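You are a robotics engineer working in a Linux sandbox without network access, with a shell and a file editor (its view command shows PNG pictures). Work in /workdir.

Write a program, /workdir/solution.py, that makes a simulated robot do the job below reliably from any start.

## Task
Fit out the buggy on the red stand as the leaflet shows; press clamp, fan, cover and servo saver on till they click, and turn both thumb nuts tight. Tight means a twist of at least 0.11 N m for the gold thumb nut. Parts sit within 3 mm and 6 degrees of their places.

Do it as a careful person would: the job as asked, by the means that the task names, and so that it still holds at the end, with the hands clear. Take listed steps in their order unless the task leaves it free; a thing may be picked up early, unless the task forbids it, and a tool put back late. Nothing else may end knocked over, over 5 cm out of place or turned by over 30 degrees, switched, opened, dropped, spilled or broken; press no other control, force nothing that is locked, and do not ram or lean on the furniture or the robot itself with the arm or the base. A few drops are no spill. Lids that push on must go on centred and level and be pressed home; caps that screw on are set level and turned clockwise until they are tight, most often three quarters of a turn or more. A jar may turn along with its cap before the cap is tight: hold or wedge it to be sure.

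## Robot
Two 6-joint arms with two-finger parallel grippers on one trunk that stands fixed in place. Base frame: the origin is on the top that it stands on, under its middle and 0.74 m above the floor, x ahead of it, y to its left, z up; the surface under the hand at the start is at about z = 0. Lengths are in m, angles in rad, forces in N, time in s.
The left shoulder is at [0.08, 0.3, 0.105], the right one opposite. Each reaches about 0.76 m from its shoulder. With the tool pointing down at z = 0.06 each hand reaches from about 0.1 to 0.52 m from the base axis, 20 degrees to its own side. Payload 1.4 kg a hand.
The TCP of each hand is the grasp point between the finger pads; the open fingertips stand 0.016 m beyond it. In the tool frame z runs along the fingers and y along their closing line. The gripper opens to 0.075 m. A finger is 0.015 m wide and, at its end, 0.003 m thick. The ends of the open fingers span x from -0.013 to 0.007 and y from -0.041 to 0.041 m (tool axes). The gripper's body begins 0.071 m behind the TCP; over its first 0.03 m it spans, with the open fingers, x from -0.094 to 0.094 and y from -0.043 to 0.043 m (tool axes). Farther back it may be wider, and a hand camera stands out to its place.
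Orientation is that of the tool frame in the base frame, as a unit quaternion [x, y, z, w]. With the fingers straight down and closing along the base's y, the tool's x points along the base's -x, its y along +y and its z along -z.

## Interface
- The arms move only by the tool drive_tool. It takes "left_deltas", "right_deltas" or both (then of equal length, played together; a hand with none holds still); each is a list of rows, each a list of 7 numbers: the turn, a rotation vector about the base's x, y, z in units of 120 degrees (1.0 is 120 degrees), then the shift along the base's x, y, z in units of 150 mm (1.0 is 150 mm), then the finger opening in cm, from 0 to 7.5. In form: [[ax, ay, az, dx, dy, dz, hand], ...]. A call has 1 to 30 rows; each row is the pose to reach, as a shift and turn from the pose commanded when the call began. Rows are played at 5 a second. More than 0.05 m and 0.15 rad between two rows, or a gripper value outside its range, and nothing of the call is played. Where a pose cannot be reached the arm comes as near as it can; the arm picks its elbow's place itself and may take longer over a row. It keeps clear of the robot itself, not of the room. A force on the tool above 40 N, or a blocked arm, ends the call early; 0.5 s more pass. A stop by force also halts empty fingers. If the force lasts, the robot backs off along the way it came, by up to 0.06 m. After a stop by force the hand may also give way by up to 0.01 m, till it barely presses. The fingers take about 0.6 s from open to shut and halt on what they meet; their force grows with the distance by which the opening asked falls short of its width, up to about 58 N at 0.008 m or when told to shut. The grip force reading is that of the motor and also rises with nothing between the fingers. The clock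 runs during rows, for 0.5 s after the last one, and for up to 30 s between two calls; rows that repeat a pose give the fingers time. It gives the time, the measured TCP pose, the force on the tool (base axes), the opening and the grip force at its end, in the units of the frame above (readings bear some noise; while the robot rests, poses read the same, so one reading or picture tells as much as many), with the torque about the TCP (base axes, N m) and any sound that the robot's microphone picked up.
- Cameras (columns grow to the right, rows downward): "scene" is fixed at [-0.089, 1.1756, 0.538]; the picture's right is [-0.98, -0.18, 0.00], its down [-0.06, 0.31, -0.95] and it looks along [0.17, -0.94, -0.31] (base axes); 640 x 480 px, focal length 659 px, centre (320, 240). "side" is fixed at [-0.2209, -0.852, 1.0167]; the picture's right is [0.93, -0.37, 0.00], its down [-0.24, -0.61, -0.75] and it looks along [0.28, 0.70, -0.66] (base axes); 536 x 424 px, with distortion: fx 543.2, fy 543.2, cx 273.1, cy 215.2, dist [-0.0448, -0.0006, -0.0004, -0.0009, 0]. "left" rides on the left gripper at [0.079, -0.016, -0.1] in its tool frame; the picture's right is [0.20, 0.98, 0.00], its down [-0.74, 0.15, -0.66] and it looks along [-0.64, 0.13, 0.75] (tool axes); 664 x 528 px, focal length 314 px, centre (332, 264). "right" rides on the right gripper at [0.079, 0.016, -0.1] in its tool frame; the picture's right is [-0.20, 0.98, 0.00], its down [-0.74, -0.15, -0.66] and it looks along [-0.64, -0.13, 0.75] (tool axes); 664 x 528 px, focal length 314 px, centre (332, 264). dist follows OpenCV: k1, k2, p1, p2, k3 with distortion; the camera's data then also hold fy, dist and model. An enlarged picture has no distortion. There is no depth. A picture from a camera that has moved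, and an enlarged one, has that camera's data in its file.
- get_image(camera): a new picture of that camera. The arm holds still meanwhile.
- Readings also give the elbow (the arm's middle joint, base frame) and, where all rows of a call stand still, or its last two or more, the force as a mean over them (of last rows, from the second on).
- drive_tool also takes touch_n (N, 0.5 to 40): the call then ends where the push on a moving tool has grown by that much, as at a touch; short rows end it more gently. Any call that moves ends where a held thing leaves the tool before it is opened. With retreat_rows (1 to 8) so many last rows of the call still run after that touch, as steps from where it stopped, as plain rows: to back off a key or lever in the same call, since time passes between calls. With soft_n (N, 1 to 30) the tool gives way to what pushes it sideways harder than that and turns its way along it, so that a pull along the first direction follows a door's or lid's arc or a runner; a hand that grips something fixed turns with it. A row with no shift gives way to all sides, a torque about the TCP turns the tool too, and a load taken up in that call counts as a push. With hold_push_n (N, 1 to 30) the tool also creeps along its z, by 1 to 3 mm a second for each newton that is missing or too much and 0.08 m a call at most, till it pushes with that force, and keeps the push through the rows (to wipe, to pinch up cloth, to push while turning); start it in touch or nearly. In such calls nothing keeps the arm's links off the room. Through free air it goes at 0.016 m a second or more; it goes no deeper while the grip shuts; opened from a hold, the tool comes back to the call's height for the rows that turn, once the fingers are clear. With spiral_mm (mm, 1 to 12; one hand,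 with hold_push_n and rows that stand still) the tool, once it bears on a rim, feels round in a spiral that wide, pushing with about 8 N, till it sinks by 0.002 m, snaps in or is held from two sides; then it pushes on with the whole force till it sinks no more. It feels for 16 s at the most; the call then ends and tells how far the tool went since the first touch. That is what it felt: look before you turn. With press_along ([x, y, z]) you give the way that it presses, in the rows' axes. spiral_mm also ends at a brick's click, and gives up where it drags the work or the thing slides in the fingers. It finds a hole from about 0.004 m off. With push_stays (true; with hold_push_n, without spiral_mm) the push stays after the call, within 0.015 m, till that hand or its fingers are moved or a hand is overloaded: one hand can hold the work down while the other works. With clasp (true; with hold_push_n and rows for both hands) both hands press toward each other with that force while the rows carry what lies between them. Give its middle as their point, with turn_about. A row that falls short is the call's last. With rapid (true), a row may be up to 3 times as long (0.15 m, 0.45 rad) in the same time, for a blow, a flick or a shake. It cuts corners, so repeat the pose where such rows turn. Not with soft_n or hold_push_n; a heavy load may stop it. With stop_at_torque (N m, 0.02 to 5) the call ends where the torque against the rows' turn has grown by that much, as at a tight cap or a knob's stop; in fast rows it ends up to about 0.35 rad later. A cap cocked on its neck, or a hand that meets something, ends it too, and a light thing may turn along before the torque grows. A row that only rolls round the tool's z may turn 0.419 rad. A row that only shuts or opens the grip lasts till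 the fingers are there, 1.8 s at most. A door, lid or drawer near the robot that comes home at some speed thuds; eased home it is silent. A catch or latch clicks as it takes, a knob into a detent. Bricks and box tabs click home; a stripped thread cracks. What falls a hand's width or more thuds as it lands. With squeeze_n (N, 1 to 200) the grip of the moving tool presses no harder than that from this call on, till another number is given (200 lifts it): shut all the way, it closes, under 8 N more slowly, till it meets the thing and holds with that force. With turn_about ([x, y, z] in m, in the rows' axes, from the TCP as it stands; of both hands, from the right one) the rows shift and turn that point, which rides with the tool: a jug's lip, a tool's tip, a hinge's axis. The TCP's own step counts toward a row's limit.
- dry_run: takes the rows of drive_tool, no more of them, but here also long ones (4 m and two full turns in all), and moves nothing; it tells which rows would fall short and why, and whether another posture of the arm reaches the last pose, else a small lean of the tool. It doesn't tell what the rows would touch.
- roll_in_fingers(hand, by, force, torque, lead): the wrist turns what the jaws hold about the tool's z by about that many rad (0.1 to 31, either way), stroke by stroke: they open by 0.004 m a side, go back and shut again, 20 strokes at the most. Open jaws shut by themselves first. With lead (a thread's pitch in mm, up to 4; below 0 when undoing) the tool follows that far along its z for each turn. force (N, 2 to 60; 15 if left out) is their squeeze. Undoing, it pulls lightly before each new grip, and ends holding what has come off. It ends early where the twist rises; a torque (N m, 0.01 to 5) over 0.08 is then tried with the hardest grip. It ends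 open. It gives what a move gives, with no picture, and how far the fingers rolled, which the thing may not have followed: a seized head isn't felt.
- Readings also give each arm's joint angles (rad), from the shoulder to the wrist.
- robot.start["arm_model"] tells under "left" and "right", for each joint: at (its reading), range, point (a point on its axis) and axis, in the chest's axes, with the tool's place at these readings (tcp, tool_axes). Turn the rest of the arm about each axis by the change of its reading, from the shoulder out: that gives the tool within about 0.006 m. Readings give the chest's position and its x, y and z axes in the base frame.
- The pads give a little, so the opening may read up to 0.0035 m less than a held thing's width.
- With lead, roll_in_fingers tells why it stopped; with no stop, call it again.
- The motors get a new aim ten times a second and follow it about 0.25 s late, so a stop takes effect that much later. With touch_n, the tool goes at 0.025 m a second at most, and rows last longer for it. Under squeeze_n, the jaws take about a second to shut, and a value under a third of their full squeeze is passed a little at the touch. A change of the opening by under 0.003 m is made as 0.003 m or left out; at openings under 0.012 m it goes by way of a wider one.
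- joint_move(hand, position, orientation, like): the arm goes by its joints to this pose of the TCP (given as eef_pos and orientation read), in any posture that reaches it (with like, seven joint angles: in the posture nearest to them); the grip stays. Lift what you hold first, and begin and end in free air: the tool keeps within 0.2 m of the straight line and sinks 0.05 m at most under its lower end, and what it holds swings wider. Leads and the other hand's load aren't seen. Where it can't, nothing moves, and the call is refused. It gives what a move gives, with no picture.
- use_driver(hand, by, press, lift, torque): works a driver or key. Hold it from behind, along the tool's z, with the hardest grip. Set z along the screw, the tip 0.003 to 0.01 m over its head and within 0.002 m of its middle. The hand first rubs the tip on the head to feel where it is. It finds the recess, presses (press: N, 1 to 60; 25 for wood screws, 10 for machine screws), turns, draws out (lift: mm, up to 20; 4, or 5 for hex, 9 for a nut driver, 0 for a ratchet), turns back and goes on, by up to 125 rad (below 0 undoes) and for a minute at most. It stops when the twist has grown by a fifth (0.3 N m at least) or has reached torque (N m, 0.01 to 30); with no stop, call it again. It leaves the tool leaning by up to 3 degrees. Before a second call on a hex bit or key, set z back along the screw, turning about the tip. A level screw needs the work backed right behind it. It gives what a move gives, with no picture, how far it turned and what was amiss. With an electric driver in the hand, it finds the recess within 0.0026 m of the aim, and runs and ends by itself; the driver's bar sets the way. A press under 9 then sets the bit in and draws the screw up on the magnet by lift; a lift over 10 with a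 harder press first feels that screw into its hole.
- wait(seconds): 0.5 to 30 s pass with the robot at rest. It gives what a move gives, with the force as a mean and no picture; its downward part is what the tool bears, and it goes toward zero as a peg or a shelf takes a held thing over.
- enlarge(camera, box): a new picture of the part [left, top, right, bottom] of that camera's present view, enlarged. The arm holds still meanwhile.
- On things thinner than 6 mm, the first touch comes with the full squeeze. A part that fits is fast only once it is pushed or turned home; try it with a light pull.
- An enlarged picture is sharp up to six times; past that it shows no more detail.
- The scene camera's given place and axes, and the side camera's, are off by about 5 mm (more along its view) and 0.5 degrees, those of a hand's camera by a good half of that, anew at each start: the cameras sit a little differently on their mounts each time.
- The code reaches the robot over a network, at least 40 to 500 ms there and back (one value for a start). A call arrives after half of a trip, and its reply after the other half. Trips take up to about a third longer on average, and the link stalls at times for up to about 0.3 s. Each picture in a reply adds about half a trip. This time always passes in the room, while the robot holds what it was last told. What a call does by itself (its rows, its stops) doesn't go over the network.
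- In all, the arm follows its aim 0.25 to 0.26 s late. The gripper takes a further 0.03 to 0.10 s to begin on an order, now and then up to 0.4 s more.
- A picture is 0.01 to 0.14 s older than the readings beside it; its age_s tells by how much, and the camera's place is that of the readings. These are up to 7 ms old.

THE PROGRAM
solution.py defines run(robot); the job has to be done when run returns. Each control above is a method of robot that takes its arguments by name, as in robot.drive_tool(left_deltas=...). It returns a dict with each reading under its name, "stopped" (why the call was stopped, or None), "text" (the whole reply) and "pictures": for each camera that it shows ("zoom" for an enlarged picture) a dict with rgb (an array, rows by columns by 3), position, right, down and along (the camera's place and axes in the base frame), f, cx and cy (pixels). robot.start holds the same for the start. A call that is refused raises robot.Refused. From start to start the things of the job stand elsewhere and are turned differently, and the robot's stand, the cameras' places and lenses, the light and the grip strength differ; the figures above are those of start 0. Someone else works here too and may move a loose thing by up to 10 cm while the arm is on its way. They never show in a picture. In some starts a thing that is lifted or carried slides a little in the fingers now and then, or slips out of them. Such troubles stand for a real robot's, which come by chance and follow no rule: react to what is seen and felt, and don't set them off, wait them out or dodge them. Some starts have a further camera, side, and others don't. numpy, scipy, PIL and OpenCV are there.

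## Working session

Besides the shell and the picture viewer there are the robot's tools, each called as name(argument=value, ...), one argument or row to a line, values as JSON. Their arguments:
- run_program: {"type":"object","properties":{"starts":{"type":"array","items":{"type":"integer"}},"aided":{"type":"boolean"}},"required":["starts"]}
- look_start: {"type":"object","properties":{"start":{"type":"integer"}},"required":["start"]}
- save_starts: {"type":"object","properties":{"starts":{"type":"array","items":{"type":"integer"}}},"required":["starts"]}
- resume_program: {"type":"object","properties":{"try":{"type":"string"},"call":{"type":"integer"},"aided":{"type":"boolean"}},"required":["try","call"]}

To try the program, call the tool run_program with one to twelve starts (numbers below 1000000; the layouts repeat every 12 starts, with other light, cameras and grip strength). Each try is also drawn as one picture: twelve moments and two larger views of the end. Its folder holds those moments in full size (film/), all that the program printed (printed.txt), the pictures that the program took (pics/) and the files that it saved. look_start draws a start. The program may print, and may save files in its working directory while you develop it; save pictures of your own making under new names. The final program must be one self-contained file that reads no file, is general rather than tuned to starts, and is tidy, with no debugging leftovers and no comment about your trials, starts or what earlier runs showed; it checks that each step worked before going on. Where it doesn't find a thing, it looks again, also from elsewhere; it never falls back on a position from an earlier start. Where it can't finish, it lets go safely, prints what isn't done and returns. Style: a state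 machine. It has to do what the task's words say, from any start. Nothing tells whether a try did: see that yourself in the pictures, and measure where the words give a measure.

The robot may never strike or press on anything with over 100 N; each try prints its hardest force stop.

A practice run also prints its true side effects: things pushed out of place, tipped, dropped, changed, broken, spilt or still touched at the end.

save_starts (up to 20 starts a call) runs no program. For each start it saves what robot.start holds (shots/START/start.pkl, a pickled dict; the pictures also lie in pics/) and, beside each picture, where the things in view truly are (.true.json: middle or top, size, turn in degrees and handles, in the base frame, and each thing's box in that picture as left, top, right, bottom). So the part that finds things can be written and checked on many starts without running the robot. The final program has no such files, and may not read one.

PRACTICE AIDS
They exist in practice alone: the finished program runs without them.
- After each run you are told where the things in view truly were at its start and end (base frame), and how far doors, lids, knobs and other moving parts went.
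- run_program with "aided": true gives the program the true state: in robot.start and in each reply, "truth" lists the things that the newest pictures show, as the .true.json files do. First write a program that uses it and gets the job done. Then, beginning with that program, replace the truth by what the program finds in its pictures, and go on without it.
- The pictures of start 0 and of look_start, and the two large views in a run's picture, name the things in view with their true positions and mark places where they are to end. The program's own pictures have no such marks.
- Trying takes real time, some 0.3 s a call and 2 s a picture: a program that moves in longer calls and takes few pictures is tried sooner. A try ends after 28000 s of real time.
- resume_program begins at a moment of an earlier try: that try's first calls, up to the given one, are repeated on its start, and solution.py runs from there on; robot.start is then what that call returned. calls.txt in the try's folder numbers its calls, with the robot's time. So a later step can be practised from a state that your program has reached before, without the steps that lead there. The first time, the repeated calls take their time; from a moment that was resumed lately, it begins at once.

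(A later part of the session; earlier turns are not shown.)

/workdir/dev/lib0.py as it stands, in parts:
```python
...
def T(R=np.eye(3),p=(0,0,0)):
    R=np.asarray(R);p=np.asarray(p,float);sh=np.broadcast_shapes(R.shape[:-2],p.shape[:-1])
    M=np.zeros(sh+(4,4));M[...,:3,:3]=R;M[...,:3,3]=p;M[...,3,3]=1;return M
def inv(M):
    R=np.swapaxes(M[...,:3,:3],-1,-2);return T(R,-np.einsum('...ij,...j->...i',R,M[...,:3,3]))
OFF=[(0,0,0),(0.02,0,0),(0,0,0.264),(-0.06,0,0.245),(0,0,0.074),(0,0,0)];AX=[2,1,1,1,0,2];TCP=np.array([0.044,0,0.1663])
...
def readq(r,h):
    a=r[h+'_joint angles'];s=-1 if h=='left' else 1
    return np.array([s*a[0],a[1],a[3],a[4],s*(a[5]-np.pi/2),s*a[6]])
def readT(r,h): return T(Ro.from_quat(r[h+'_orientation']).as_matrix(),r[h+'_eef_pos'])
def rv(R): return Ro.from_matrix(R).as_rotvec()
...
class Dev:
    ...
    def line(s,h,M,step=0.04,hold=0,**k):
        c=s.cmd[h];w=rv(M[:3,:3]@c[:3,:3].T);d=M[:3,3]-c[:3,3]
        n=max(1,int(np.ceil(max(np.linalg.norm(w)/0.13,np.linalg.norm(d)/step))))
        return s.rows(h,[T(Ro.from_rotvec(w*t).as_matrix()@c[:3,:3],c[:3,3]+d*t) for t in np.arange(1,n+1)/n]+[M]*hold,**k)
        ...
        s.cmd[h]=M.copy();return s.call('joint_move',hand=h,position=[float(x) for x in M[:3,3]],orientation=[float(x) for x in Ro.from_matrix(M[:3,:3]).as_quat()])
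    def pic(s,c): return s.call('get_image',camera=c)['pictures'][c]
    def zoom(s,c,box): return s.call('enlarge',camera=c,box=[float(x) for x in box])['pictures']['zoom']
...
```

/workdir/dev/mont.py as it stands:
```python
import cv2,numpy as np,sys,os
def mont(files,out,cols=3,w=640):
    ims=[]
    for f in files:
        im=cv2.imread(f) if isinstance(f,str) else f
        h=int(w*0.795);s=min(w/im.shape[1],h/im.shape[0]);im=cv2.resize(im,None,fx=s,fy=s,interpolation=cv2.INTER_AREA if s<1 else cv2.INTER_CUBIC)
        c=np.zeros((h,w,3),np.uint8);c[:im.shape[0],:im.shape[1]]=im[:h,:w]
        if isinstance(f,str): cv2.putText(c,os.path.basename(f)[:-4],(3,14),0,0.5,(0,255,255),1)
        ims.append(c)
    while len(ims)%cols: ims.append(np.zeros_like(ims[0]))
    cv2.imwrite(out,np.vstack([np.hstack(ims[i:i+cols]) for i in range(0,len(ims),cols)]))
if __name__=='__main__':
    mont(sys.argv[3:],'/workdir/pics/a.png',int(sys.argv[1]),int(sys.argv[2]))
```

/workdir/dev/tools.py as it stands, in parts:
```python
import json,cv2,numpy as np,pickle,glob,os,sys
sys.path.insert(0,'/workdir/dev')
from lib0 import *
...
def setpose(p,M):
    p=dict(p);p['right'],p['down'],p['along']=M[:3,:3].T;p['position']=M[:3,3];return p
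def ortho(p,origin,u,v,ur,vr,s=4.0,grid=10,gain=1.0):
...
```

View /workdir/pics/a.png

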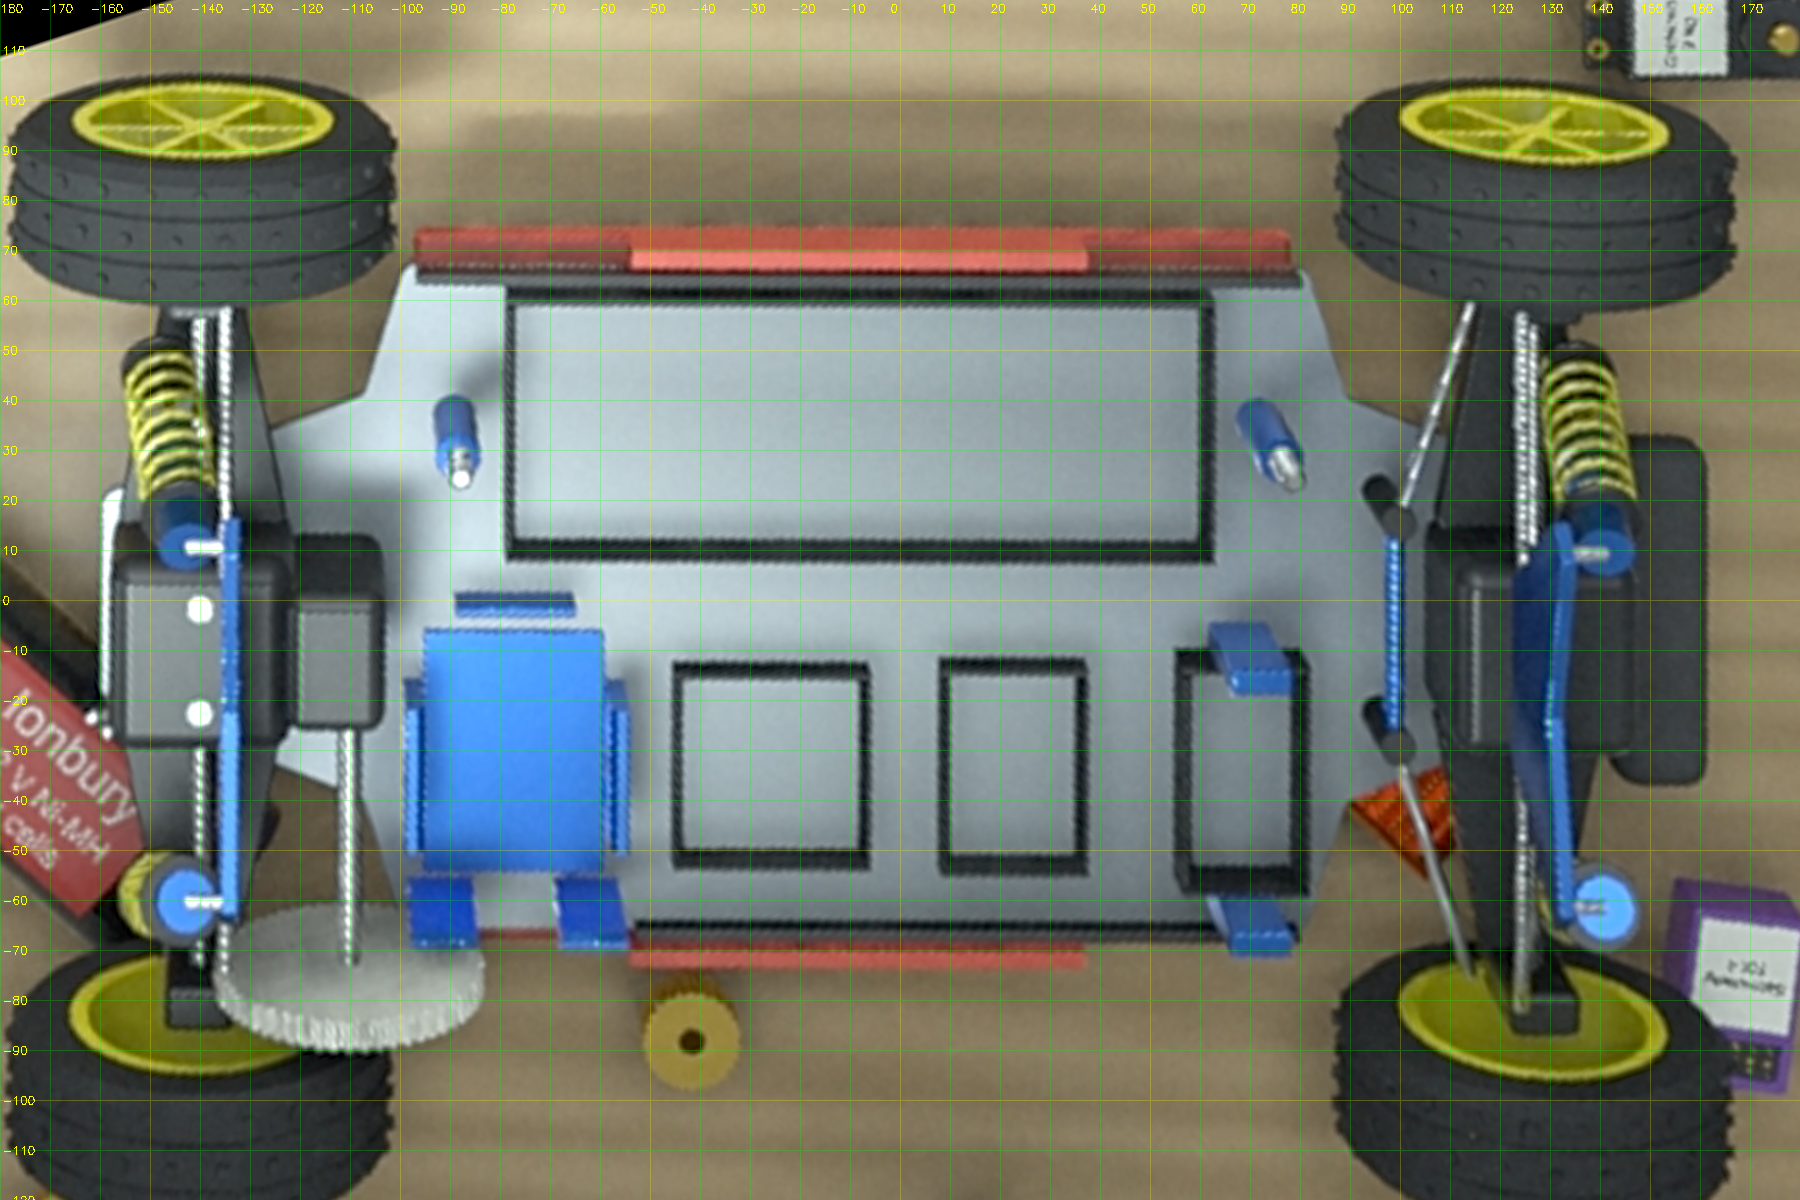

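```bash
mkdir -p /workdir/src; cd /workdir; cat > src/s1_geometry.py <<'EOF'
import itertools

import cv2
import numpy as np
from scipy import ndimage
from scipy.spatial import ConvexHull
from scipy.spatial.transform import Rotation

# ----------------------------------------------------------------------------------------------------------------------
# Poses (4 x 4 matrices; most functions also take stacks of them)
# ----------------------------------------------------------------------------------------------------------------------
MM = 0.001
DEG = np.pi / 180
X, Y, Z = np.eye(3)


def rot(axis, angle):
    """Rotation about the x (0), y (1) or z (2) axis."""
    angle = np.asarray(angle, float)
    i, j = (axis + 1) % 3, (axis + 2) % 3
    r = np.zeros(angle.shape + (3, 3))
    r[..., axis, axis] = 1
    r[..., i, i] = r[..., j, j] = np.cos(angle)
    r[..., j, i] = np.sin(angle)
    r[..., i, j] = -r[..., j, i]
    return r


def pose(r=np.eye(3), p=(0, 0, 0)):
    r, p = np.asarray(r, float), np.asarray(p, float)
    m = np.zeros(np.broadcast_shapes(r.shape[:-2], p.shape[:-1]) + (4, 4))
    m[..., :3, :3], m[..., :3, 3], m[..., 3, 3] = r, p, 1
    return m


def flat(x, y, z=0.0, yaw=0.0):
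    return pose(rot(2, yaw), np.stack(np.broadcast_arrays(x, y, z), -1))


def inv(m):
    r = np.swapaxes(m[..., :3, :3], -1, -2)
    return pose(r, -np.einsum('...ij,...j->...i', r, m[..., :3, 3]))


def apply(m, points):
    points = np.asarray(points, float)
    if m.ndim == 2:
        return points @ m[:3, :3].T + m[:3, 3]
    return points @ np.swapaxes(m[..., :3, :3], -1, -2) + (m[..., None, :3, 3] if points.ndim > 1 else m[..., :3, 3])


def turn(vector):
    return Rotation.from_rotvec(np.array(vector, float)).as_matrix()


def turn_of(r):
    return Rotation.from_matrix(r).as_rotvec()


def nudge(step):
    """The pose of a small step: three shifts, then a rotation vector."""
    return pose(turn(step[3:]), step[:3])


def step_of(m):
    return np.concatenate([m[..., :3, 3], turn_of(m[..., :3, :3])], -1)


def shifted(m, shift):
    out = m.copy()
    out[..., :3, 3] += shift
    return out


def between(a, b, t):
    """Poses on the straight way from a (t = 0) to b (t = 1)."""
    t = np.asarray(t, float)[..., None]
    return pose(turn(t * turn_of(b[:3, :3] @ a[:3, :3].T)) @ a[:3, :3], a[:3, 3] + t * (b[:3, 3] - a[:3, 3]))


def apart(a, b):
    """Distance and angle between two poses."""
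    step = step_of(inv(a) @ b)
    return norm(step[..., :3]), norm(step[..., 3:])


def norm(v):
    return np.linalg.norm(v, axis=-1)


def unit(v):
    v = np.asarray(v, float)
    return v / np.maximum(norm(v), 1e-12)[..., None]


def yaw_of(m):
    return np.arctan2(m[..., 1, 0], m[..., 0, 0])


def wrap(angle, period=2 * np.pi):
    return (angle + period / 2) % period - period / 2


def squared_up(r):
    u, _, v = np.linalg.svd(r)
    return u @ v


# ----------------------------------------------------------------------------------------------------------------------
# Arm kinematics. Joints: base turn, shoulder, elbow, wrist pitch, wrist swing, wrist roll; the same signs on both arms.
# ----------------------------------------------------------------------------------------------------------------------
HANDS = ('left', 'right')
SIDE = {'left': 1, 'right': -1}
JOINT_AXES = (2, 1, 1, 1, 0, 2)
JOINT_OFFSETS = ((0, 0, 0), (0.02, 0, 0), (0, 0, 0.264), (-0.06, 0, 0.245), (0, 0, 0.074), (0, 0, 0))
TCP_OFFSET = np.array([0.044, 0, 0.1663])
LOWER = np.array([-2.58, -1.536, 0.035, -1.536, -1.536, -2.059])
UPPER = np.array([2.58, 2.059, 3.054, 1.536, 1.536, 2.059])
DOWN = np.diag([-1.0, 1.0, -1.0])


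def arm_base(hand):
    return np.array([0.06, 0.3 * SIDE[hand], 0.105])


def link_frames(hand, q):
    """The frames behind the six joints, then that of the tool."""
    q = np.asarray(q, float)
    frames = [pose(p=arm_base(hand))]
    for i, (axis, offset) in enumerate(zip(JOINT_AXES, JOINT_OFFSETS)):
        frames.append(frames[-1] @ pose(rot(axis, q[..., i]), offset))
    return frames[1:] + [frames[-1] @ pose(p=TCP_OFFSET)]


def forward(hand, q):
    return link_frames(hand, q)[-1]


def jacobian(hand, q):
    frames = link_frames(hand, q)
    axes = np.stack([f[..., :3, a] for f, a in zip(frames, JOINT_AXES)], -2)
    levers = np.stack([frames[-1][..., :3, 3] - f[..., :3, 3] for f in frames[:6]], -2)
    return np.swapaxes(np.concatenate([np.cross(axes, levers), axes], -1), -1, -2)


def inverse(hand, tool):
    """Joint angles (elbow up) for a tool pose, and how far they keep from the ends of their ranges (< 0: out of reach)."""
    r = tool[..., :3, :3]
    wrist = tool[..., :3, 3] - r @ TCP_OFFSET - arm_base(hand)
    yaw = np.arctan2(wrist[..., 1], wrist[..., 0])
    local = rot(2, -yaw) @ r
    swing = -np.arcsin(np.clip(local[..., 1, 2], -1, 1))
    pitch = np.arctan2(local[..., 0, 2], local[..., 2, 2]) % (2 * np.pi)
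    roll = np.arctan2(local[..., 1, 0], local[..., 1, 1])
    out = np.hypot(wrist[..., 0], wrist[..., 1]) - 0.02 - 0.074 * np.sin(pitch)
    up = wrist[..., 2] - 0.074 * np.cos(pitch)
    upper, fore = 0.264, np.hypot(0.245, 0.06)
    cosine = (out ** 2 + up ** 2 - upper ** 2 - fore ** 2) / (2 * upper * fore)
    bend = np.arccos(np.clip(cosine, -1, 1))
    shoulder = np.arctan2(out, up) - np.arctan2(fore * np.sin(bend), upper + fore * np.cos(bend))
    elbow = bend + np.arctan2(0.06, 0.245)
    q = np.stack([yaw, shoulder, elbow, pitch - shoulder - elbow, swing, roll], -1)
    return q, np.minimum(np.minimum(q - LOWER, UPPER - q).min(-1), 2 * (0.97 - cosine))


def camera_mount(hand):
    s = SIDE[hand]
    axes = np.array([[0.203 * s, 0.9792, 0], [-0.7385, 0.1531 * s, -0.6566], [-0.643, 0.1333 * s, 0.7542]])
    return pose(squared_up(axes.T), (0.0787, -0.0165 * s, -0.1001))
EOF
cat > src/s2_shapes.py <<'EOF'
from s1_geometry import *  # DEV

# ----------------------------------------------------------------------------------------------------------------------
# Shapes: unions of coloured convex solids, given in mm
# ----------------------------------------------------------------------------------------------------------------------
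COLOURS = {
    'wood': (120, 95, 62), 'plate': (118, 126, 130), 'black': (24, 24, 25), 'hand': (42, 42, 42),
    'blue': (25, 72, 150), 'stand': (150, 52, 42), 'red': (120, 18, 14), 'orange': (165, 68, 14),
    'purple': (66, 30, 104), 'gold': (150, 108, 26), 'yellow': (130, 122, 14), 'white': (190, 190, 186),
    'silver': (120, 120, 118), 'clear': (140, 130, 114), 'any': (0, 0, 0),
}
COLOUR_NAMES = list(COLOURS)


def prism(colour, outline, axis, low, high):
    """A convex outline drawn out along an axis; the outline's coordinates are the other two, in their order."""
    outline = np.array(outline, float)
    return colour, np.vstack([np.insert(outline, axis, end, axis=1) for end in (low, high)])


def block(colour, x, y, z):
    """A box; each side is given by its two ends, or by its length where it is centred."""
    x, y, z = [(-s / 2, s / 2) if np.isscalar(s) else s for s in (x, y, z)]
    return prism(colour, [(x[0], y[0]), (x[1], y[0]), (x[1], y[1]), (x[0], y[1])], 2, *z)


def disc(colour, axis, diameter, low, high, at=(0, 0), sides=32):
    a = np.arange(sides) * 2 * np.pi / sides
    return prism(colour, np.c_[np.cos(a), np.sin(a)] * diameter / 2 + at, axis, low, high)


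def rod(colour, start, end, diameter):
    along = unit(np.subtract(end, start))
    u = unit(np.cross(along, (0.3, 0.9, 0.2)))
    a = np.arange(14)[:, None] * np.pi / 7
    ring = (np.cos(a) * u + np.sin(a) * np.cross(along, u)) * diameter / 2
    return colour, np.vstack([ring + start, ring + end])


def tray(colour, x, y, size_x, size_y, z, wall):
    """Four walls round a free rectangle of the given size."""
    a, b = size_x / 2, size_y / 2
    return ([block(colour, (x + s * a, x + s * (a + wall)), (y - b - wall, y + b + wall), z) for s in (-1, 1)]
            + [block(colour, (x - a, x + a), (y + s * b, y + s * (b + wall)), z) for s in (-1, 1)])


def mirrored(solids, axis=0):
    flip = np.where(np.arange(3) == axis, -1, 1)
    return solids + [(colour, corners * flip) for colour, corners in solids]


class Shape:
    """Solids with their planes and edges. Those in `rough` hide and obstruct, but their edges are not looked for."""

    def __init__(self, solids, rough=()):
        self.exact = len(solids)
        solids = list(solids) + list(rough)
        self.colour = np.array([COLOUR_NAMES.index(colour) for colour, _ in solids])
        self.solids = [np.array(corners, float) * MM for _, corners in solids]
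        self.corners = np.vstack(self.solids)
        self.centres = np.array([(c.min(0) + c.max(0)) / 2 for c in self.solids])
        self.radii = np.array([norm(c - m).max() for c, m in zip(self.solids, self.centres)])
        self.low, self.high = self.corners.min(0), self.corners.max(0)
        self.middle, self.radius = (self.low + self.high) / 2, norm(self.high - self.low) / 2
        planes, edges, normals, first = [], [], [], 0
        for index, corners in enumerate(self.solids):
            hull = ConvexHull(corners)
            planes.append(hull.equations[np.unique(hull.equations.round(5) + 0.0, axis=0, return_index=True)[1]])
            for face, neighbours in enumerate(hull.neighbors if index < self.exact else ()):
                for k, other in enumerate(neighbours):
                    pair = hull.equations[[face, other], :3]
                    if other > face and pair[0] @ pair[1] < 0.99999:
                        edges.append(np.delete(hull.simplices[face], k) + first)
                        normals.append(pair)
            first += len(corners)
        most = max(len(p) for p in planes)
        self.planes = np.array([p[np.arange(most) % len(p)] for p in planes])
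        self.edges, self.normals = np.array(edges, int).reshape(-1, 2), np.array(normals).reshape(-1, 2, 3)
        self.sharp = (self.normals[:, 0] * self.normals[:, 1]).sum(1) < 0.8

    def cast(self, eye, rays):
        """For unit rays from a point: the distance to the first solid (inf for none), its index and its normal."""
        offsets = self.centres - eye
        along = rays @ offsets.T
        ray, solid = np.nonzero(((offsets ** 2).sum(1) - along ** 2 < self.radii ** 2) & (along > -self.radii))
        distance, index, normal = np.full(len(rays), np.inf), np.zeros(len(rays), int), np.zeros((len(rays), 3))
        if len(ray):
            height = (self.planes[..., :3] @ eye + self.planes[..., 3])[solid]
            slope = np.einsum('ijk,ik->ij', self.planes[solid, :, :3], rays[ray])
            slope[np.abs(slope) < 1e-12] = 1e-12
            reach = -height / slope
            entries = np.where(slope < 0, reach, -np.inf)
            entry = entries.max(1)
            hits = np.nonzero((entry < np.where(slope > 0, reach, np.inf).min(1)) & (entry > 0))[0]
            hits = hits[np.argsort(-entry[hits])]
            distance[ray[hits]], index[ray[hits]] = entry[hits], solid[hits]
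            normal[ray[hits]] = self.planes[solid[hits], entries[hits].argmax(1), :3]
        return distance, index, normal


def cast(things, rays):
    """Casts rays from the camera at (shape, pose in the camera) pairs: distance, colour, normal and thing of each hit."""
    distance, normal = np.full(len(rays), np.inf), np.zeros((len(rays), 3))
    colour, thing = np.full(len(rays), COLOUR_NAMES.index('wood')), np.full(len(rays), -1)
    for k, (shape, where) in enumerate(things):
        middle = apply(where, shape.middle)
        near = np.nonzero(middle @ middle - (rays @ middle) ** 2 < shape.radius ** 2)[0]
        if len(near):
            d, index, n = shape.cast(inv(where)[:3, 3], rays[near] @ where[:3, :3])
            nearer = d < distance[near]
            hit = near[nearer]
            distance[hit], colour[hit], thing[hit] = d[nearer], shape.colour[index[nearer]], k
            normal[hit] = n[nearer] @ where[:3, :3].T
    return distance, colour, normal, thing
EOF
cat > src/s4_vision.py <<'EOF'
from s2_shapes import *  # DEV

# ----------------------------------------------------------------------------------------------------------------------
# Pictures, and the fitting of shapes to the edges in them
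# ----------------------------------------------------------------------------------------------------------------------
def features(rgb):
    """Log brightness and two hue values that change little with shade."""
    rgb = np.asarray(rgb, np.float32)
    level = rgb.mean(-1) + 16
    r, g, b = rgb[..., 0], rgb[..., 1], rgb[..., 2]
    return np.stack([np.log(level), (r - g) / level, ((r + g) / 2 - b) / level], -1)


COLOUR_FEATURES = features(list(COLOURS.values()))


class View:
    """One picture with its lens."""

    def __init__(self, picture, gain=(1, 1, 1)):
        self.rgb = cv2.GaussianBlur(np.asarray(picture['rgb'], np.float32), (0, 0), 0.8) * np.float32(gain)
        self.features = features(self.rgb)
        self.f, self.centre = picture['f'], np.array([picture['cx'], picture['cy']]) - 0.5
        self.size = np.array(self.rgb.shape[1::-1])

    def project(self, points):
        return points[..., :2] / np.maximum(points[..., 2:], 1e-3) * self.f + self.centre

    def rays(self, pixels):
        return unit(np.concatenate([(pixels - self.centre) / self.f, np.ones_like(pixels[..., :1])], -1))

    def inside(self, pixels, margin=0):
        return np.all((pixels >= margin) & (pixels <= self.size - 1 - margin), -1)

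    def sample(self, pixels, image=None):
        grid = np.float32(pixels).reshape(len(pixels), -1, 2)
        image = self.features if image is None else image
        values = cv2.remap(image, grid, None, cv2.INTER_LINEAR, borderMode=cv2.BORDER_REPLICATE)
        return values.reshape(pixels.shape[:-1] + image.shape[2:])


class Outline:
    """Points on the visible edges of a shape, with the change of colour that is expected across each."""

    def __init__(self, view, shape, where, others=(), count=500):
        self.view = view
        ends = shape.corners[shape.edges]
        facing = np.einsum('ijk,ik->ij', shape.normals, inv(where)[:3, 3] - ends[:, 0]) > 0
        seen = apply(where, ends)
        used = (facing[:, 0] != facing[:, 1]) | (facing.all(1) & shape.sharp)
        corners = view.project(seen)
        used &= (seen[..., 2].max(1) > 0.02) & (corners.max(1) > 0).all(1) & (corners.min(1) < view.size).all(1)
        used = np.nonzero(used)[0]
        length = norm(seen[used, 1] - seen[used, 0]) * view.f / np.maximum(seen[used, :, 2].mean(1), 0.05)
        total = np.r_[0, np.cumsum(length)]
        spacing = max(2.5, min(total[-1] / (2.5 * count), 9.0))
        marks = np.arange(spacing / 2, total[-1], spacing)
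        k = np.searchsorted(total, marks, 'right') - 1
        edge, t = used[k], ((marks - total[k]) / length[k])[:, None]
        points = seen[edge, 0] * (1 - t) + seen[edge, 1] * t
        pixels = view.project(points)
        keep = (points[:, 2] > 0.02) & view.inside(pixels, 4)
        edge, t, points, pixels = edge[keep], t[keep], points[keep], pixels[keep]
        along = unit(view.project(points + 1e-4 * unit(seen[edge, 1] - seen[edge, 0])) - pixels)
        across = along[:, ::-1] * (-1, 1)
        rays = view.rays(np.vstack([pixels + s * across for s in (-0.3, 0.3, -2.5, 2.5)]))
        hits = cast([(shape, where), *others], rays)
        distance, colour, normal, thing = [h.reshape((4, len(pixels)) + h.shape[1:]) for h in hits]
        depth = norm(points)
        keep = (distance[:2].min(0) > depth - 0.0012) & (thing[:2] == 0).any(0)
        keep &= (colour != COLOUR_NAMES.index('any')).all(0) & (colour[0] == colour[2]) & (colour[1] == colour[3])
        self.contrast = COLOUR_FEATURES[colour[1]] - COLOUR_FEATURES[colour[0]]
        self.plain = colour[0] == colour[1]
        keep &= ~self.plain | ((normal[0] * normal[1]).sum(1) < 0.8) & (colour[0] != COLOUR_NAMES.index('black'))
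        self.contrast, self.plain, self.colours = self.contrast[keep], self.plain[keep], colour[:2, keep].T
        self.edge, self.t = edge[keep], t[keep]
        self.points, self.pixels, self.across = apply(inv(where), points[keep]), pixels[keep], across[keep]
        self.spacing = spacing

    def strength(self, reach, step=1.0):
        """How well the picture shows each edge at each offset across it, from -reach to reach steps."""
        offsets = np.arange(-reach - 1, reach + 2)[:, None, None] * step
        along = self.across[:, ::-1] * (1, -1)
        grid = np.swapaxes(self.pixels + offsets * self.across, 0, 1)
        profile = sum(self.view.sample(grid + s * step * along[:, None]) for s in (-1.2, 0, 1.2)) / 3
        change = profile[:, 2:] - profile[:, :-2]
        expected = self.contrast * (0.6, 1.5, 1.5)
        signed = np.einsum('ijk,ik->ij', change * (1, 1.5, 1.5), unit(expected))
        value = np.where(self.plain[:, None], 0.5 * np.abs(change[..., 0]), np.maximum(signed, 0))
        usual = np.where(self.plain, 0.1, np.clip(0.12 * norm(expected), 0.04, 0.15))[:, None]
        return value / (value + usual)

    def slopes(self, where):
        """How each point moves across its edge (px) with a small step of the shape in its own frame."""
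        seen = apply(where, self.points)
        push = np.c_[self.across, -(self.across * seen[:, :2]).sum(1) / seen[:, 2]] * self.view.f / seen[:, 2:]
        push = push @ where[:3, :3]
        return np.c_[push, np.cross(self.points, push)]

    def offsets(self, where):
        return ((self.view.project(apply(where, self.points)) - self.pixels) * self.across).sum(1)


def peaks(strength, step=1.0):
    """Strength and exact offset of the local maxima along each row; zero strength elsewhere."""
    before, here, after = strength[:, :-2], strength[:, 1:-1], strength[:, 2:]
    top = (here >= before) & (here > after) & (here > 0.25)
    fine = 0.5 * (before - after) / np.minimum(before - 2 * here + after, -1e-6)
    return here * top, (np.arange(here.shape[1]) - here.shape[1] // 2 + np.clip(fine, -0.5, 0.5)) * step


class Fit:
    """The pose of a shape in a camera that best explains the edges in some pictures, given a guess and its spread."""

    def __init__(self, views, shape, guess, spread, others=(), reaches=(10, 5, 3), start=None, count=500):
        prior = np.diag(1 / np.square(spread)) if np.ndim(spread) == 1 else np.linalg.inv(spread)
        self.where = guess if start is None else start
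        self.information, self.score, self.points, self.matches = np.zeros((6, 6)), 0.0, 0, []
        finest = max(v.f for v in views)
        for reach in reaches:
            found = []
            for view in views:
                outline = Outline(view, shape, self.where, others, count)
                if len(outline.points):
                    span = max(3.0, reach * view.f / finest)
                    step = max(1.0, span / 14)
                    strength = outline.strength(int(span / step) + 2, step)
                    found.append((outline, span, *peaks(strength, step)))
            if not found:
                self.score = 0.0
                return
            for narrow in (0.6, 0.4, 0.25, 0.2):
                self.refine(found, narrow, guess, prior)

    def refine(self, found, narrow, guess, prior):
        information, pull, self.matches, good, total = np.zeros((6, 6)), np.zeros(6), [], 0.0, 0.0
        for outline, span, strength, offset in found:
            width = max(0.8, narrow * span)
            miss = offset - outline.offsets(self.where)[:, None]
            value = strength ** 2 * np.exp(-0.5 * (miss / width) ** 2)
            best = value.argmax(1)[:, None]
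            weight, miss = np.take_along_axis(value, best, 1)[:, 0], np.take_along_axis(miss, best, 1)[:, 0]
            slopes = outline.slopes(self.where)
            share = weight * min(1.0, outline.spacing / 12) / (1.2 * width) ** 2
            information += slopes.T @ (slopes * share[:, None])
            pull += slopes.T @ (share * miss)
            counts = np.where(outline.plain, 0.2, 1.0) * outline.spacing / outline.view.f
            good += (counts * np.minimum(1, weight / 0.25)).sum()
            total += counts.sum()
            self.matches.append((outline, miss, weight))
        step = np.linalg.solve(information + prior, pull - prior @ step_of(inv(guess) @ self.where))
        self.where = self.where @ nudge(step)
        self.information, self.score = information, good / total
        self.points = sum(len(outline.points) for outline, *_ in found)


def best_shift(view, shape, where, others=(), reach=40):
    """Turns a camera's guess of a shape's pose by the shift of its outline that meets the most edges."""
    outline = Outline(view, shape, where, others, 300)
    use = ~outline.plain
    if use.sum() < 12:
        return where, 0.0
    step = max(1.0, reach / 24)
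    n = int(reach / step)
    shifts = np.stack(np.meshgrid(*[np.arange(-n, n + 1) * step] * 2), -1).reshape(-1, 2)
    smooth = cv2.GaussianBlur(view.features, (0, 0), 0.7 * step)
    slope = np.dstack([cv2.Sobel(smooth, cv2.CV_32F, 1, 0), cv2.Sobel(smooth, cv2.CV_32F, 0, 1)]) * step / 4
    at = np.rint(outline.pixels[use, None] + shifts).astype(int)
    inside = view.inside(at)
    at = np.clip(at, 0, view.size - 1)
    expected = unit(outline.contrast[use] * (0.6, 1.5, 1.5)) * (1, 1.5, 1.5)
    pattern = np.float32(np.hstack([expected * outline.across[use, :1], expected * outline.across[use, 1:]]))
    value = np.einsum('ijk,ik->ij', slope[at[..., 1], at[..., 0]], pattern)
    score = (value / (np.abs(value) + 0.12) * inside).mean(0)
    middle = outline.pixels[use].mean(0)
    a, b = view.rays(np.array([middle, middle + shifts[score.argmax()]]))
    return pose(turn(np.cross(a, b))) @ where, score.max()
EOF
cat >> dev/tools.py <<'EOF'
EOF
cat > dev/t2.py <<'EOF'
import sys,json,pickle,glob,os,time
sys.path[:0]=['/workdir/src','/workdir/dev']
from s4_vision import *
from mont import mont
np.set_printoptions(precision=4,suppress=True,linewidth=170)
def load(f):
    p=json.load(open(f[:-4]+'.json'));p={k:(np.array(v) if isinstance(v,list) else v) for k,v in p.items()}
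    p['rgb']=cv2.imread(f)[...,::-1].copy();p['file']=f;return p
def camT(p): return pose(squared_up(np.array([p['right'],p['down'],p['along']]).T),p['position'])
def readq(r,h):
    a=r[h+'_joint angles'];s=-1 if h=='left' else 1
    return np.array([s*a[0],a[1],a[3],a[4],s*(a[5]-np.pi/2),s*a[6]])
def readT(r,h): return pose(Rotation.from_quat(r[h+'_orientation']).as_matrix(),r[h+'_eef_pos'])
def bright(rgb,s=1,g=0.7):
    im=(255*np.clip(np.asarray(rgb,float)[...,::-1]/255.,0,1)**g).astype(np.uint8)
    return cv2.resize(im,None,fx=s,fy=s,interpolation=cv2.INTER_CUBIC) if s!=1 else im
def draw(im,view,shape,where,others=(),s=1,col=(0,255,0),allsolids=True):
    """all visible edges as thin dots"""
    if allsolids and shape.exact<len(shape.solids):
        if not hasattr(shape,'full'): shape.full=Shape([(COLOUR_NAMES[c],v/MM) for c,v in zip(shape.colour,shape.solids)])
        shape=shape.full
    ends=shape.corners[shape.edges]
    facing=np.einsum('ijk,ik->ij',shape.normals,inv(where)[:3,3]-ends[:,0])>0
    seen=apply(where,ends[(facing[:,0]!=facing[:,1])|(facing.all(1)&shape.sharp)])
    L=norm(seen[:,1]-seen[:,0])*view.f*s/np.maximum(seen[:,:,2].mean(1),.04)
    P=np.vstack([a+(b-a)*((np.arange(int(l/3)+1)+.5)/(int(l/3)+1))[:,None] for (a,b),l in zip(seen,L)])
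    P=P[(P[:,2]>.01)&view.inside(view.project(P))]
    d=cast([(shape,where),*others],unit(P))[0];P=P[d>norm(P)-0.0004]
    uv=np.rint((view.project(P)+.5)*s-.5).astype(int).clip(0,np.array(im.shape[1::-1])-1)
    im[uv[:,1],uv[:,0]]=col
    return im
def drawfit(im,fit,view,s=1):
    for o,miss,w in fit.matches:
        if o.view is not view: continue
        p=(view.project(apply(fit.where,o.points))+.5)*s-.5
        for a,ww,pl in zip(np.rint(p).astype(int),w,o.plain):
            cv2.circle(im,tuple(int(x) for x in a),1,((255,255,0) if pl else (0,255,0)) if ww>.12 else ((255,0,255) if pl else (0,0,255)),-1)
    return im
def ortho(view,cam,origin,u,v,ur,vr,s=4.0,grid=10,gain=1.0):
    U,V=np.meshgrid(np.arange(ur[0],ur[1],1/s)+.5/s,np.arange(vr[1],vr[0],-1/s)-.5/s)
    P=(np.asarray(origin)+U[...,None]*np.asarray(u)+V[...,None]*np.asarray(v))/1000
    uv=view.project(apply(inv(cam),P.reshape(-1,3))).reshape(U.shape+(2,)).astype(np.float32)
    im=bright(cv2.remap(view.rgb,uv,None,cv2.INTER_CUBIC)*gain)
    if grid:
        o=im.copy()
        for a in range(int(np.ceil(ur[0]/grid))*grid,int(ur[1]),grid):
            x=int((a-ur[0])*s);cv2.line(o,(x,0),(x,im.shape[0]),(0,255,0) if a%(5*grid) else (0,255,255),1)
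        for a in range(int(np.ceil(vr[0]/grid))*grid,int(vr[1]),grid):
            y=int((vr[1]-a)*s);cv2.line(o,(0,y),(im.shape[1],y),(0,255,0) if a%(5*grid) else (0,255,255),1)
        im=cv2.addWeighted(im,.75,o,.25,0)
        st=grid if grid*s>=34 else 2*grid if grid*s>=17 else 5*grid
        for a in range(int(np.ceil(ur[0]/st))*st,int(ur[1]),st): cv2.putText(im,str(a),(int((a-ur[0])*s)-10,12),0,0.38,(0,255,255),1)
        for a in range(int(np.ceil(vr[0]/st))*st,int(vr[1]),st): cv2.putText(im,str(a),(2,int((vr[1]-a)*s)+4),0,0.38,(0,255,255),1)
    return im
def shots(run):
    """groups of pictures taken from one pose: dict(cam, pics, last, truth, cmd)"""
    log=pickle.load(open(run+'/log.pkl','rb'));out=[];cur={}
    for e in log:
        if e['name'] not in('get_image','enlarge'): cur={};continue
        c=e['args']['camera'];f=f"{run}/pics/{e['n']:03d}_{'zoom' if e['name']=='enlarge' else c}.png"
        if c not in cur:
            cur[c]=dict(cam=c,pics=[],last=e['last'],truth={},cmd=e['cmd'],n=e['n']);out.append(cur[c])
        cur[c]['pics'].append(load(f))
        for t in e['r'].get('truth',[]): cur[c]['truth'].setdefault(t['name'],[]).append(t)
    return out
def bundle(builder,params,free,data,iters=3,reaches=(6,3),extra=None,verbose=True):
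    """data: list of dict(views, where, others, spread); refines params[free] and each where"""
    from scipy.optimize import least_squares
    for it in range(iters):
        shape=builder(params);rows=[]
        base=shape.corners.copy();dC=[]
        for k in free:
            p=dict(params);p[k]+=0.01;dC.append((builder(p,True)-base)/0.01)
        n=len(free);H=np.eye(n)/4.0**2;g=np.zeros(n);sc=[]
        for d in data:
            f=Fit(d['views'],shape,d.get('guess',d['where']),d.get('spread',[.01]*3+[.05]*3),d.get('others',()),reaches,start=d['where'],count=900);d['where']=f.where;d['fit']=f;sc.append(f.score)
            A=[];b=[];w=[]
            for o,miss,wt in f.matches:
                S=o.slopes(f.where);e=shape.edges[o.edge]
                A.append(np.c_[S,np.array([((c[e[:,0]]*(1-o.t)+c[e[:,1]]*o.t)*S[:,:3]).sum(1) for c in dC]).T]);b.append(miss);w.append(wt)
            if not A: continue
            A=np.vstack(A);b=np.concatenate(b);w=np.concatenate(w);M=A.T@(A*w[:,None]);v=A.T@(w*b)
            K=np.linalg.inv(M[:6,:6]+np.diag(1/np.square(d.get('spread',[.01]*3+[.05]*3))))
            H+=M[6:,6:]-M[6:,:6]@K@M[:6,6:];g+=v[6:]
        dx=np.linalg.solve(H,g);sd=np.sqrt(np.diag(np.linalg.inv(H)))
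        for k,x in zip(free,dx): params[k]+=float(np.clip(1.3*x,-1,1))
        if verbose: print('score',np.mean(sc).round(3),np.min(sc).round(3),'step',np.abs(dx).max().round(3))
    print(', '.join(f'{k}={params[k]:.2f}' + (f'(±{s:.2f})' if s>0.08 else '') for k,s in zip(free,sd)))
def mk(solids,corners,rough=()):
    return np.vstack([c for _,c in list(solids)+list(rough)])*MM if corners else Shape(solids,rough)
EOF
cat > dev/b1.py <<'EOF'
from t2 import *
P=dict(z0=43,zt=47,w=2,bx=-35.5,bsx=49,bsy=137.5,ex=32,ey=-17.5,esx=36,esy=36,rx=32,ry=30.5,rsx=38,rsy=26,sx=33,sy=76,ssx=42,ssy=22,zs=51,zb=48,px=-35.5,py=80,pd=8,pz=67)
def chassis(p,corners=False):
    g=type('o',(),p)
    s=tray('black',g.bx,0,g.bsx,g.bsy,(g.z0,g.zb),g.w)+tray('black',g.ex,g.ey,g.esx,g.esy,(g.z0,g.zt),g.w)+tray('black',g.rx,g.ry,g.rsx,g.rsy,(g.z0,g.zt),g.w)+tray('black',g.sx,g.sy,g.ssx,g.ssy,(g.z0,g.zs),g.w)
    s+=[disc('blue',2,g.pd,g.z0,g.pz,(g.px,k*g.py)) for k in(-1,1)]
    r=[block('plate',132,180,(40,g.z0)),block('plate',76,230,(40,g.z0))]
    r+=mirrored([disc('any',0,80,70,102,(y,62)) for y in(-130,130)])
    return mk(s,corners,r)
if __name__=='__main__':
    S=shots('runs/004_start3');B=flat(.32,.045);sh=chassis(P);data=[];ims=[]
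    for s in S:
        V=[View(p) for p in s['pics']];g=inv(camT(s['pics'][0]))@B
        t=time.time();w,sc=best_shift(V[0],sh,g,reach=45);t1=time.time()
        f=Fit(V,sh,w,[.01]*3+[.05]*3,reaches=(14,8,4,3))
        print(s['cam'],s['n'],round(sc,2),round(f.score,2),f.points,step_of(inv(camT(s['pics'][0]))@B@inv(f.where)),round(t1-t,2),round(time.time()-t1,2))
        data.append(dict(views=V,where=f.where,s=s));ims.append(drawfit(bright(s['pics'][1]['rgb']),f,V[1]))
    mont(ims[:12],'pics/a.png',4,480)
    pickle.dump([(d['s']['n'],d['where']) for d in data],open('dev/c4.pkl','wb'))
EOF
python3 dev/b1.py
```

```text
Traceback (most recent call last):
  File "/workdir/dev/b1.py", line 11, in <module>
    S=shots('runs/004_start3');B=flat(.32,.045);sh=chassis(P);data=[];ims=[]
  File "/workdir/dev/t2.py", line 63, in shots
    cur[c]['pics'].append(load(f))
                          ~~~~^^^
  File "/workdir/dev/t2.py", line 7, in load
    p=json.load(open(f[:-4]+'.json'));p={k:(np.array(v) if isinstance(v,list) else v) for k,v in p.items()}
                ~~~~^^^^^^^^^^^^^^^^
FileNotFoundError: [Errno 2] No such file or directory: 'runs/004_start3/pics/004_left.json'
```

View /workdir/pics/a.png

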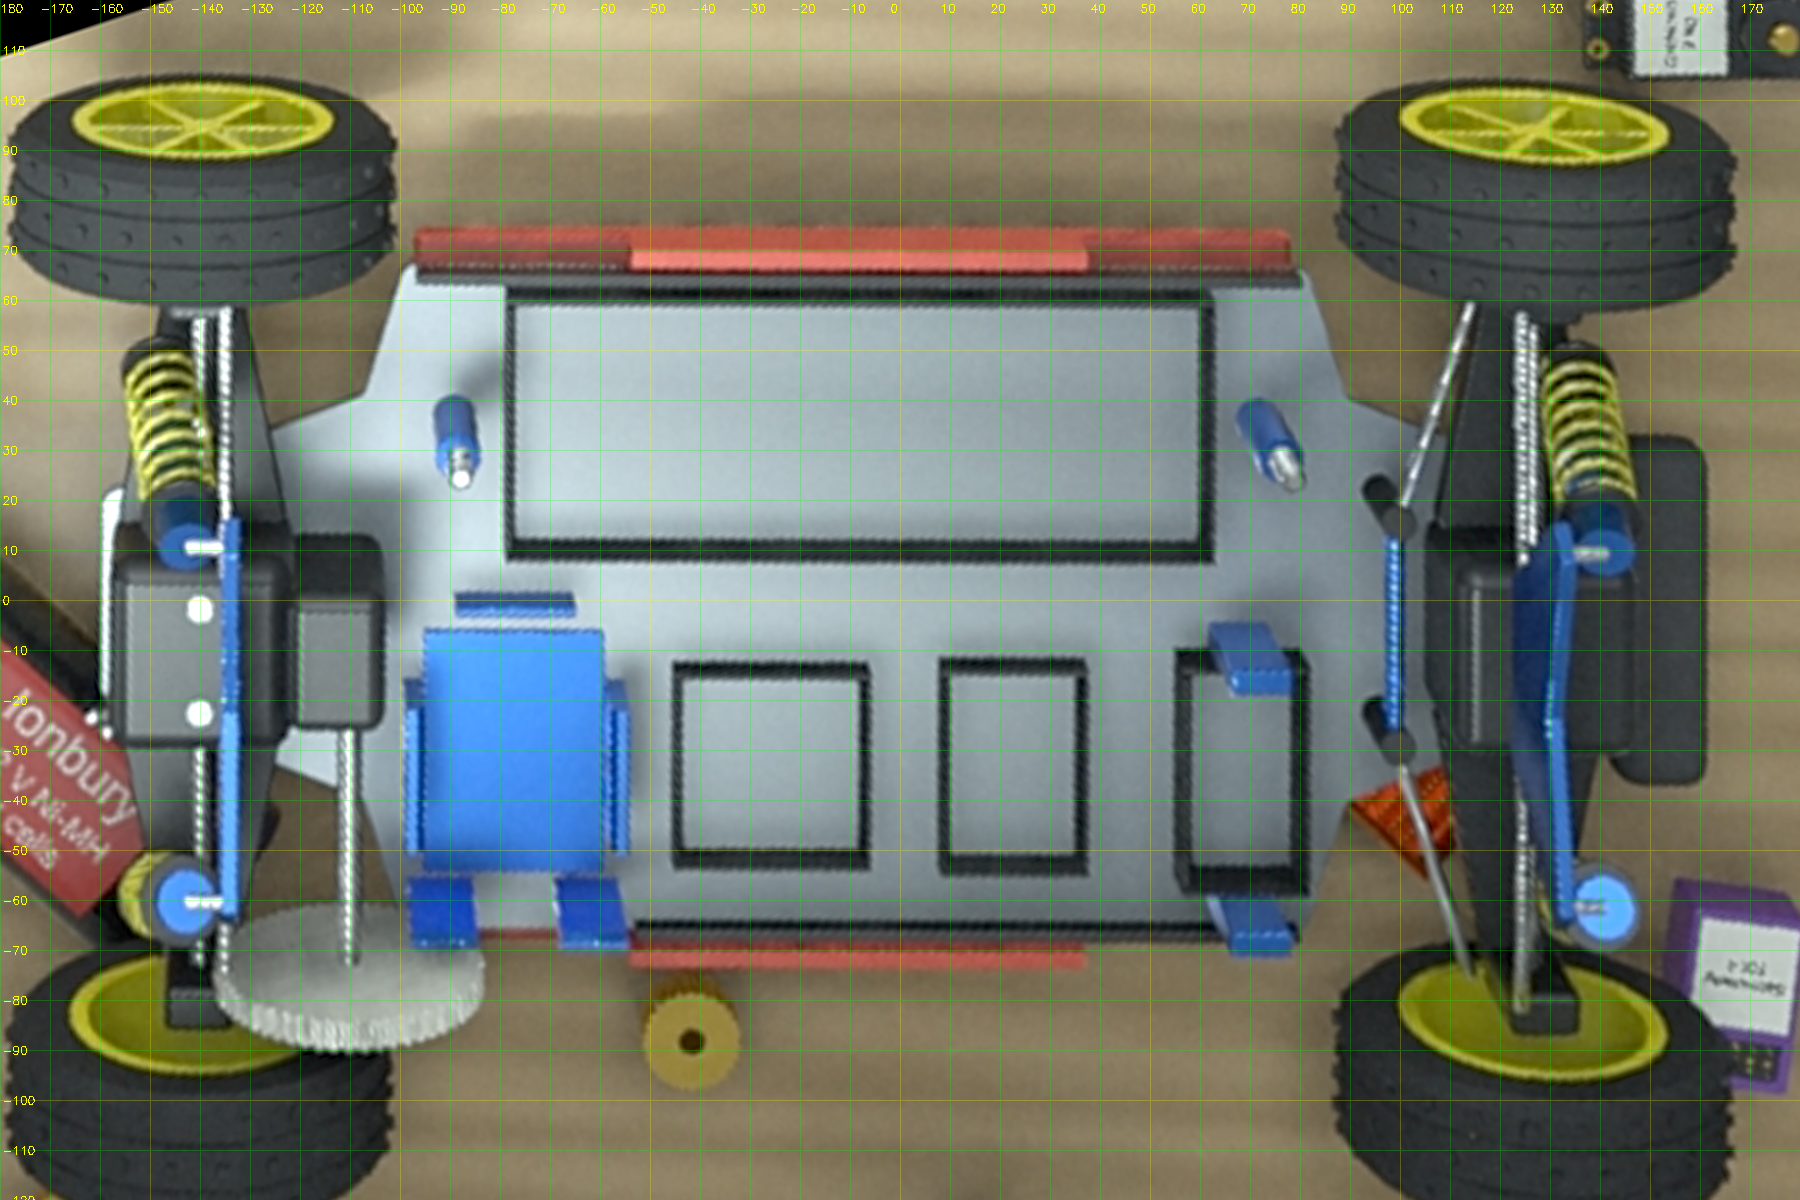

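```bash
cd /workdir; head -8 runs/004_start3/calls.txt; ls runs/004_start3/pics | grep png | head -10 | xargs; python3 - <<'EOF'
s=open('dev/t2.py').read()
s=s.replace("out=[];cur={}\n","out=[];cur={};files=[f for f in sorted(glob.glob(run+'/pics/*.png'),key=lambda f:int(os.path.basename(f).split('_')[0])) if not os.path.basename(f).startswith('000_')]\n")
s=s.replace("""f=f"{run}/pics/{e['n']:03d}_{'zoom' if e['name']=='enlarge' else c}.png\"""","f=files.pop(0)")
open('dev/t2.py','w').write(s)
EOF
rm pics/a.png; python3 dev/b1.py
```

```text
1 1.2 s joint_move
2 2.4 s joint_move
3 5.7 s drive_tool
4 5.8 s get_image
5 6.0 s enlarge
6 7.9 s drive_tool
7 8.0 s get_image
8 8.2 s enlarge
000_left.png 000_right.png 000_scene.png 000_side.png 005_left.png 006_zoom.png 008_left.png 009_zoom.png 012_left.png 013_zoom.png
left 4 0.31 0.51 1159 [ 0.0034 -0.022  -0.0105 -0.1492  0.0006 -0.0144] 0.15 0.18
left 7 0.25 0.35 1157 [ 0.0149 -0.0049 -0.0011  0.0332 -0.0085 -0.0214] 0.09 0.24
left 10 0.38 0.44 997 [ 0.0096 -0.0096 -0.0022 -0.0459 -0.0997 -0.0007] 0.07 0.17
left 13 0.56 0.83 1123 [ 0.0055 -0.0062  0.002  -0.0421 -0.0774 -0.0258] 0.11 0.18
left 16 0.5 0.79 1392 [-0.0064 -0.0085 -0.0076 -0.0454 -0.0549 -0.0628] 0.11 0.2
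left 19 0.49 0.71 1309 [-0.0065 -0.007  -0.0044 -0.069  -0.0575 -0.0569] 0.1 0.21
left 22 0.34 0.85 1051 [ 0.0115 -0.0016 -0.0057  0.0211 -0.0791 -0.0303] 0.08 0.19
left 25 0.33 0.74 1105 [-0.0016 -0.0115  0.0051 -0.0502 -0.0412 -0.0027] 0.09 0.16
left 28 0.37 0.7 1136 [-0.0145 -0.0112  0.005  -0.0989 -0.0086 -0.0084] 0.11 0.16
left 31 0.2 0.35 1173 [-0.0129 -0.0279 -0.0079 -0.1672  0.0547  0.0891] 0.1 0.22
left 34 0.35 0.41 1226 [-0.0072 -0.0191 -0.0076 -0.1047  0.0487  0.0323] 0.14 0.24
right 38 0.44 0.83 1300 [ 0.0091 -0.0052 -0.0009 -0.0284 -0.0512  0.0346] 0.1 0.19
right 41 0.46 0.76 1177 [ 0.0129 -0.0046  0.0013 -0.0057 -0.0696  0.0164] 0.08 0.19
right 44 0.36 0.86 1130 [ 0.0059 -0.0039  0.0034 -0.0187 -0.0309  0.0476] 0.1 0.18
right 47 0.33 0.82 1241 [ 0.0043 -0.0066 -0.001  -0.033  -0.0247  0.0626] 0.1 0.18
right 50 0.29 0.3 1348 [-0.0125  0.0188  0.0286  0.2312 -0.0924  0.0233] 0.13 0.2
right 53 0.22 0.66 1334 [ 0.0166 -0.0015 -0.0056 -0.0359 -0.0522  0.0557] 0.11 0.21
right 56 0.2 0.84 1093 [-0.0015  0.0029 -0.0011  0.0126 -0.0016  0.0816] 0.09 0.17
right 59 0.18 0.68 1232 [ 0.0167  0.0046 -0.0009  0.0001 -0.0947  0.0212] 0.11 0.18
right 62 0.31 0.72 1218 [ 0.0141 -0.0096 -0.0036 -0.0469 -0.0458  0.038 ] 0.1 0.18
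right 65 0.43 0.67 1284 [ 0.0158 -0.0046  0.002  -0.0246 -0.0689  0.0137] 0.11 0.2
right 68 0.41 0.84 904 [ 0.     -0.0007 -0.0002 -0.0145 -0.0072  0.0639] 0.05 0.16
right 71 0.44 0.79 982 [ 0.0123  0.0064 -0.0029  0.0154 -0.0715  0.025 ] 0.08 0.18
right 74 0.44 0.79 1195 [ 0.0144 -0.001  -0.0048 -0.0333 -0.056   0.0416] 0.12 0.21
```

```bash
cd /workdir; cat > dev/b2.py <<'EOF'
from b1 import *
def register(V,sh,g,others=()):
    best=None;c=[]
    for a in np.arange(-3,3.1)*2.5*DEG:
        m=apply(g,sh.middle);c.append(best_shift(V[0],sh,pose(turn(unit(m)*a))@g,others,reach=55))
    c.sort(key=lambda x:-x[1])
    for w,sc in c[:3]:
        f=Fit(V,sh,w,[.01]*3+[.05]*3,others,reaches=(14,8,4,3))
        if best is None or f.score>best.score: best=f
        if f.score>.7: break
    return best
if __name__=='__main__':
    S=shots('runs/004_start3');B=flat(.32,.045);sh=chassis(P);data=[]
    for s in S:
        V=[View(p) for p in s['pics']];g=inv(camT(s['pics'][0]))@B
        f=register(V,sh,g);print(round(f.score,2),end=' ')
        if f.score>.6: data.append(dict(views=V,where=f.where,s=s))
    bundle(chassis,P,[k for k in P if k not in('z0','py','bx')],data,iters=5,reaches=(5,3))
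    pickle.dump((P,[(d['s']['n'],d['where']) for d in data]),open('dev/c4.pkl','wb'))
    sh=chassis(P)
    mont([draw(bright(d['s']['pics'][1]['rgb'],1.5),d['views'][1],sh,d['where'],s=1.5) for d in [data[i] for i in (3,5,7,16)]],'pics/a.png',2,960)
EOF
python3 dev/b2.py
```

```text
0.52 0.49 0.84 0.83 0.79 0.72 0.85 0.74 0.7 0.45 0.41 0.83 0.8 0.85 0.82 0.77 0.66 0.84 0.71 0.72 0.77 0.84 0.79 0.79 score 0.783 0.658 step 0.656
score 0.843 0.732 step 0.527
score 0.856 0.757 step 0.328
score 0.863 0.768 step 0.15
score 0.866 0.773 step 0.103
zt=47.55, w=1.82, bsx=48.34, bsy=136.65, ex=32.39, ey=-17.00, esx=35.47, esy=35.49, rx=32.38, ry=31.06, rsx=37.45, rsy=25.48, sx=32.37, sy=76.16, ssx=41.27, ssy=21.46, zs=51.59, zb=49.78, px=-35.66, pd=8.20, pz=68.02(±0.11)
```

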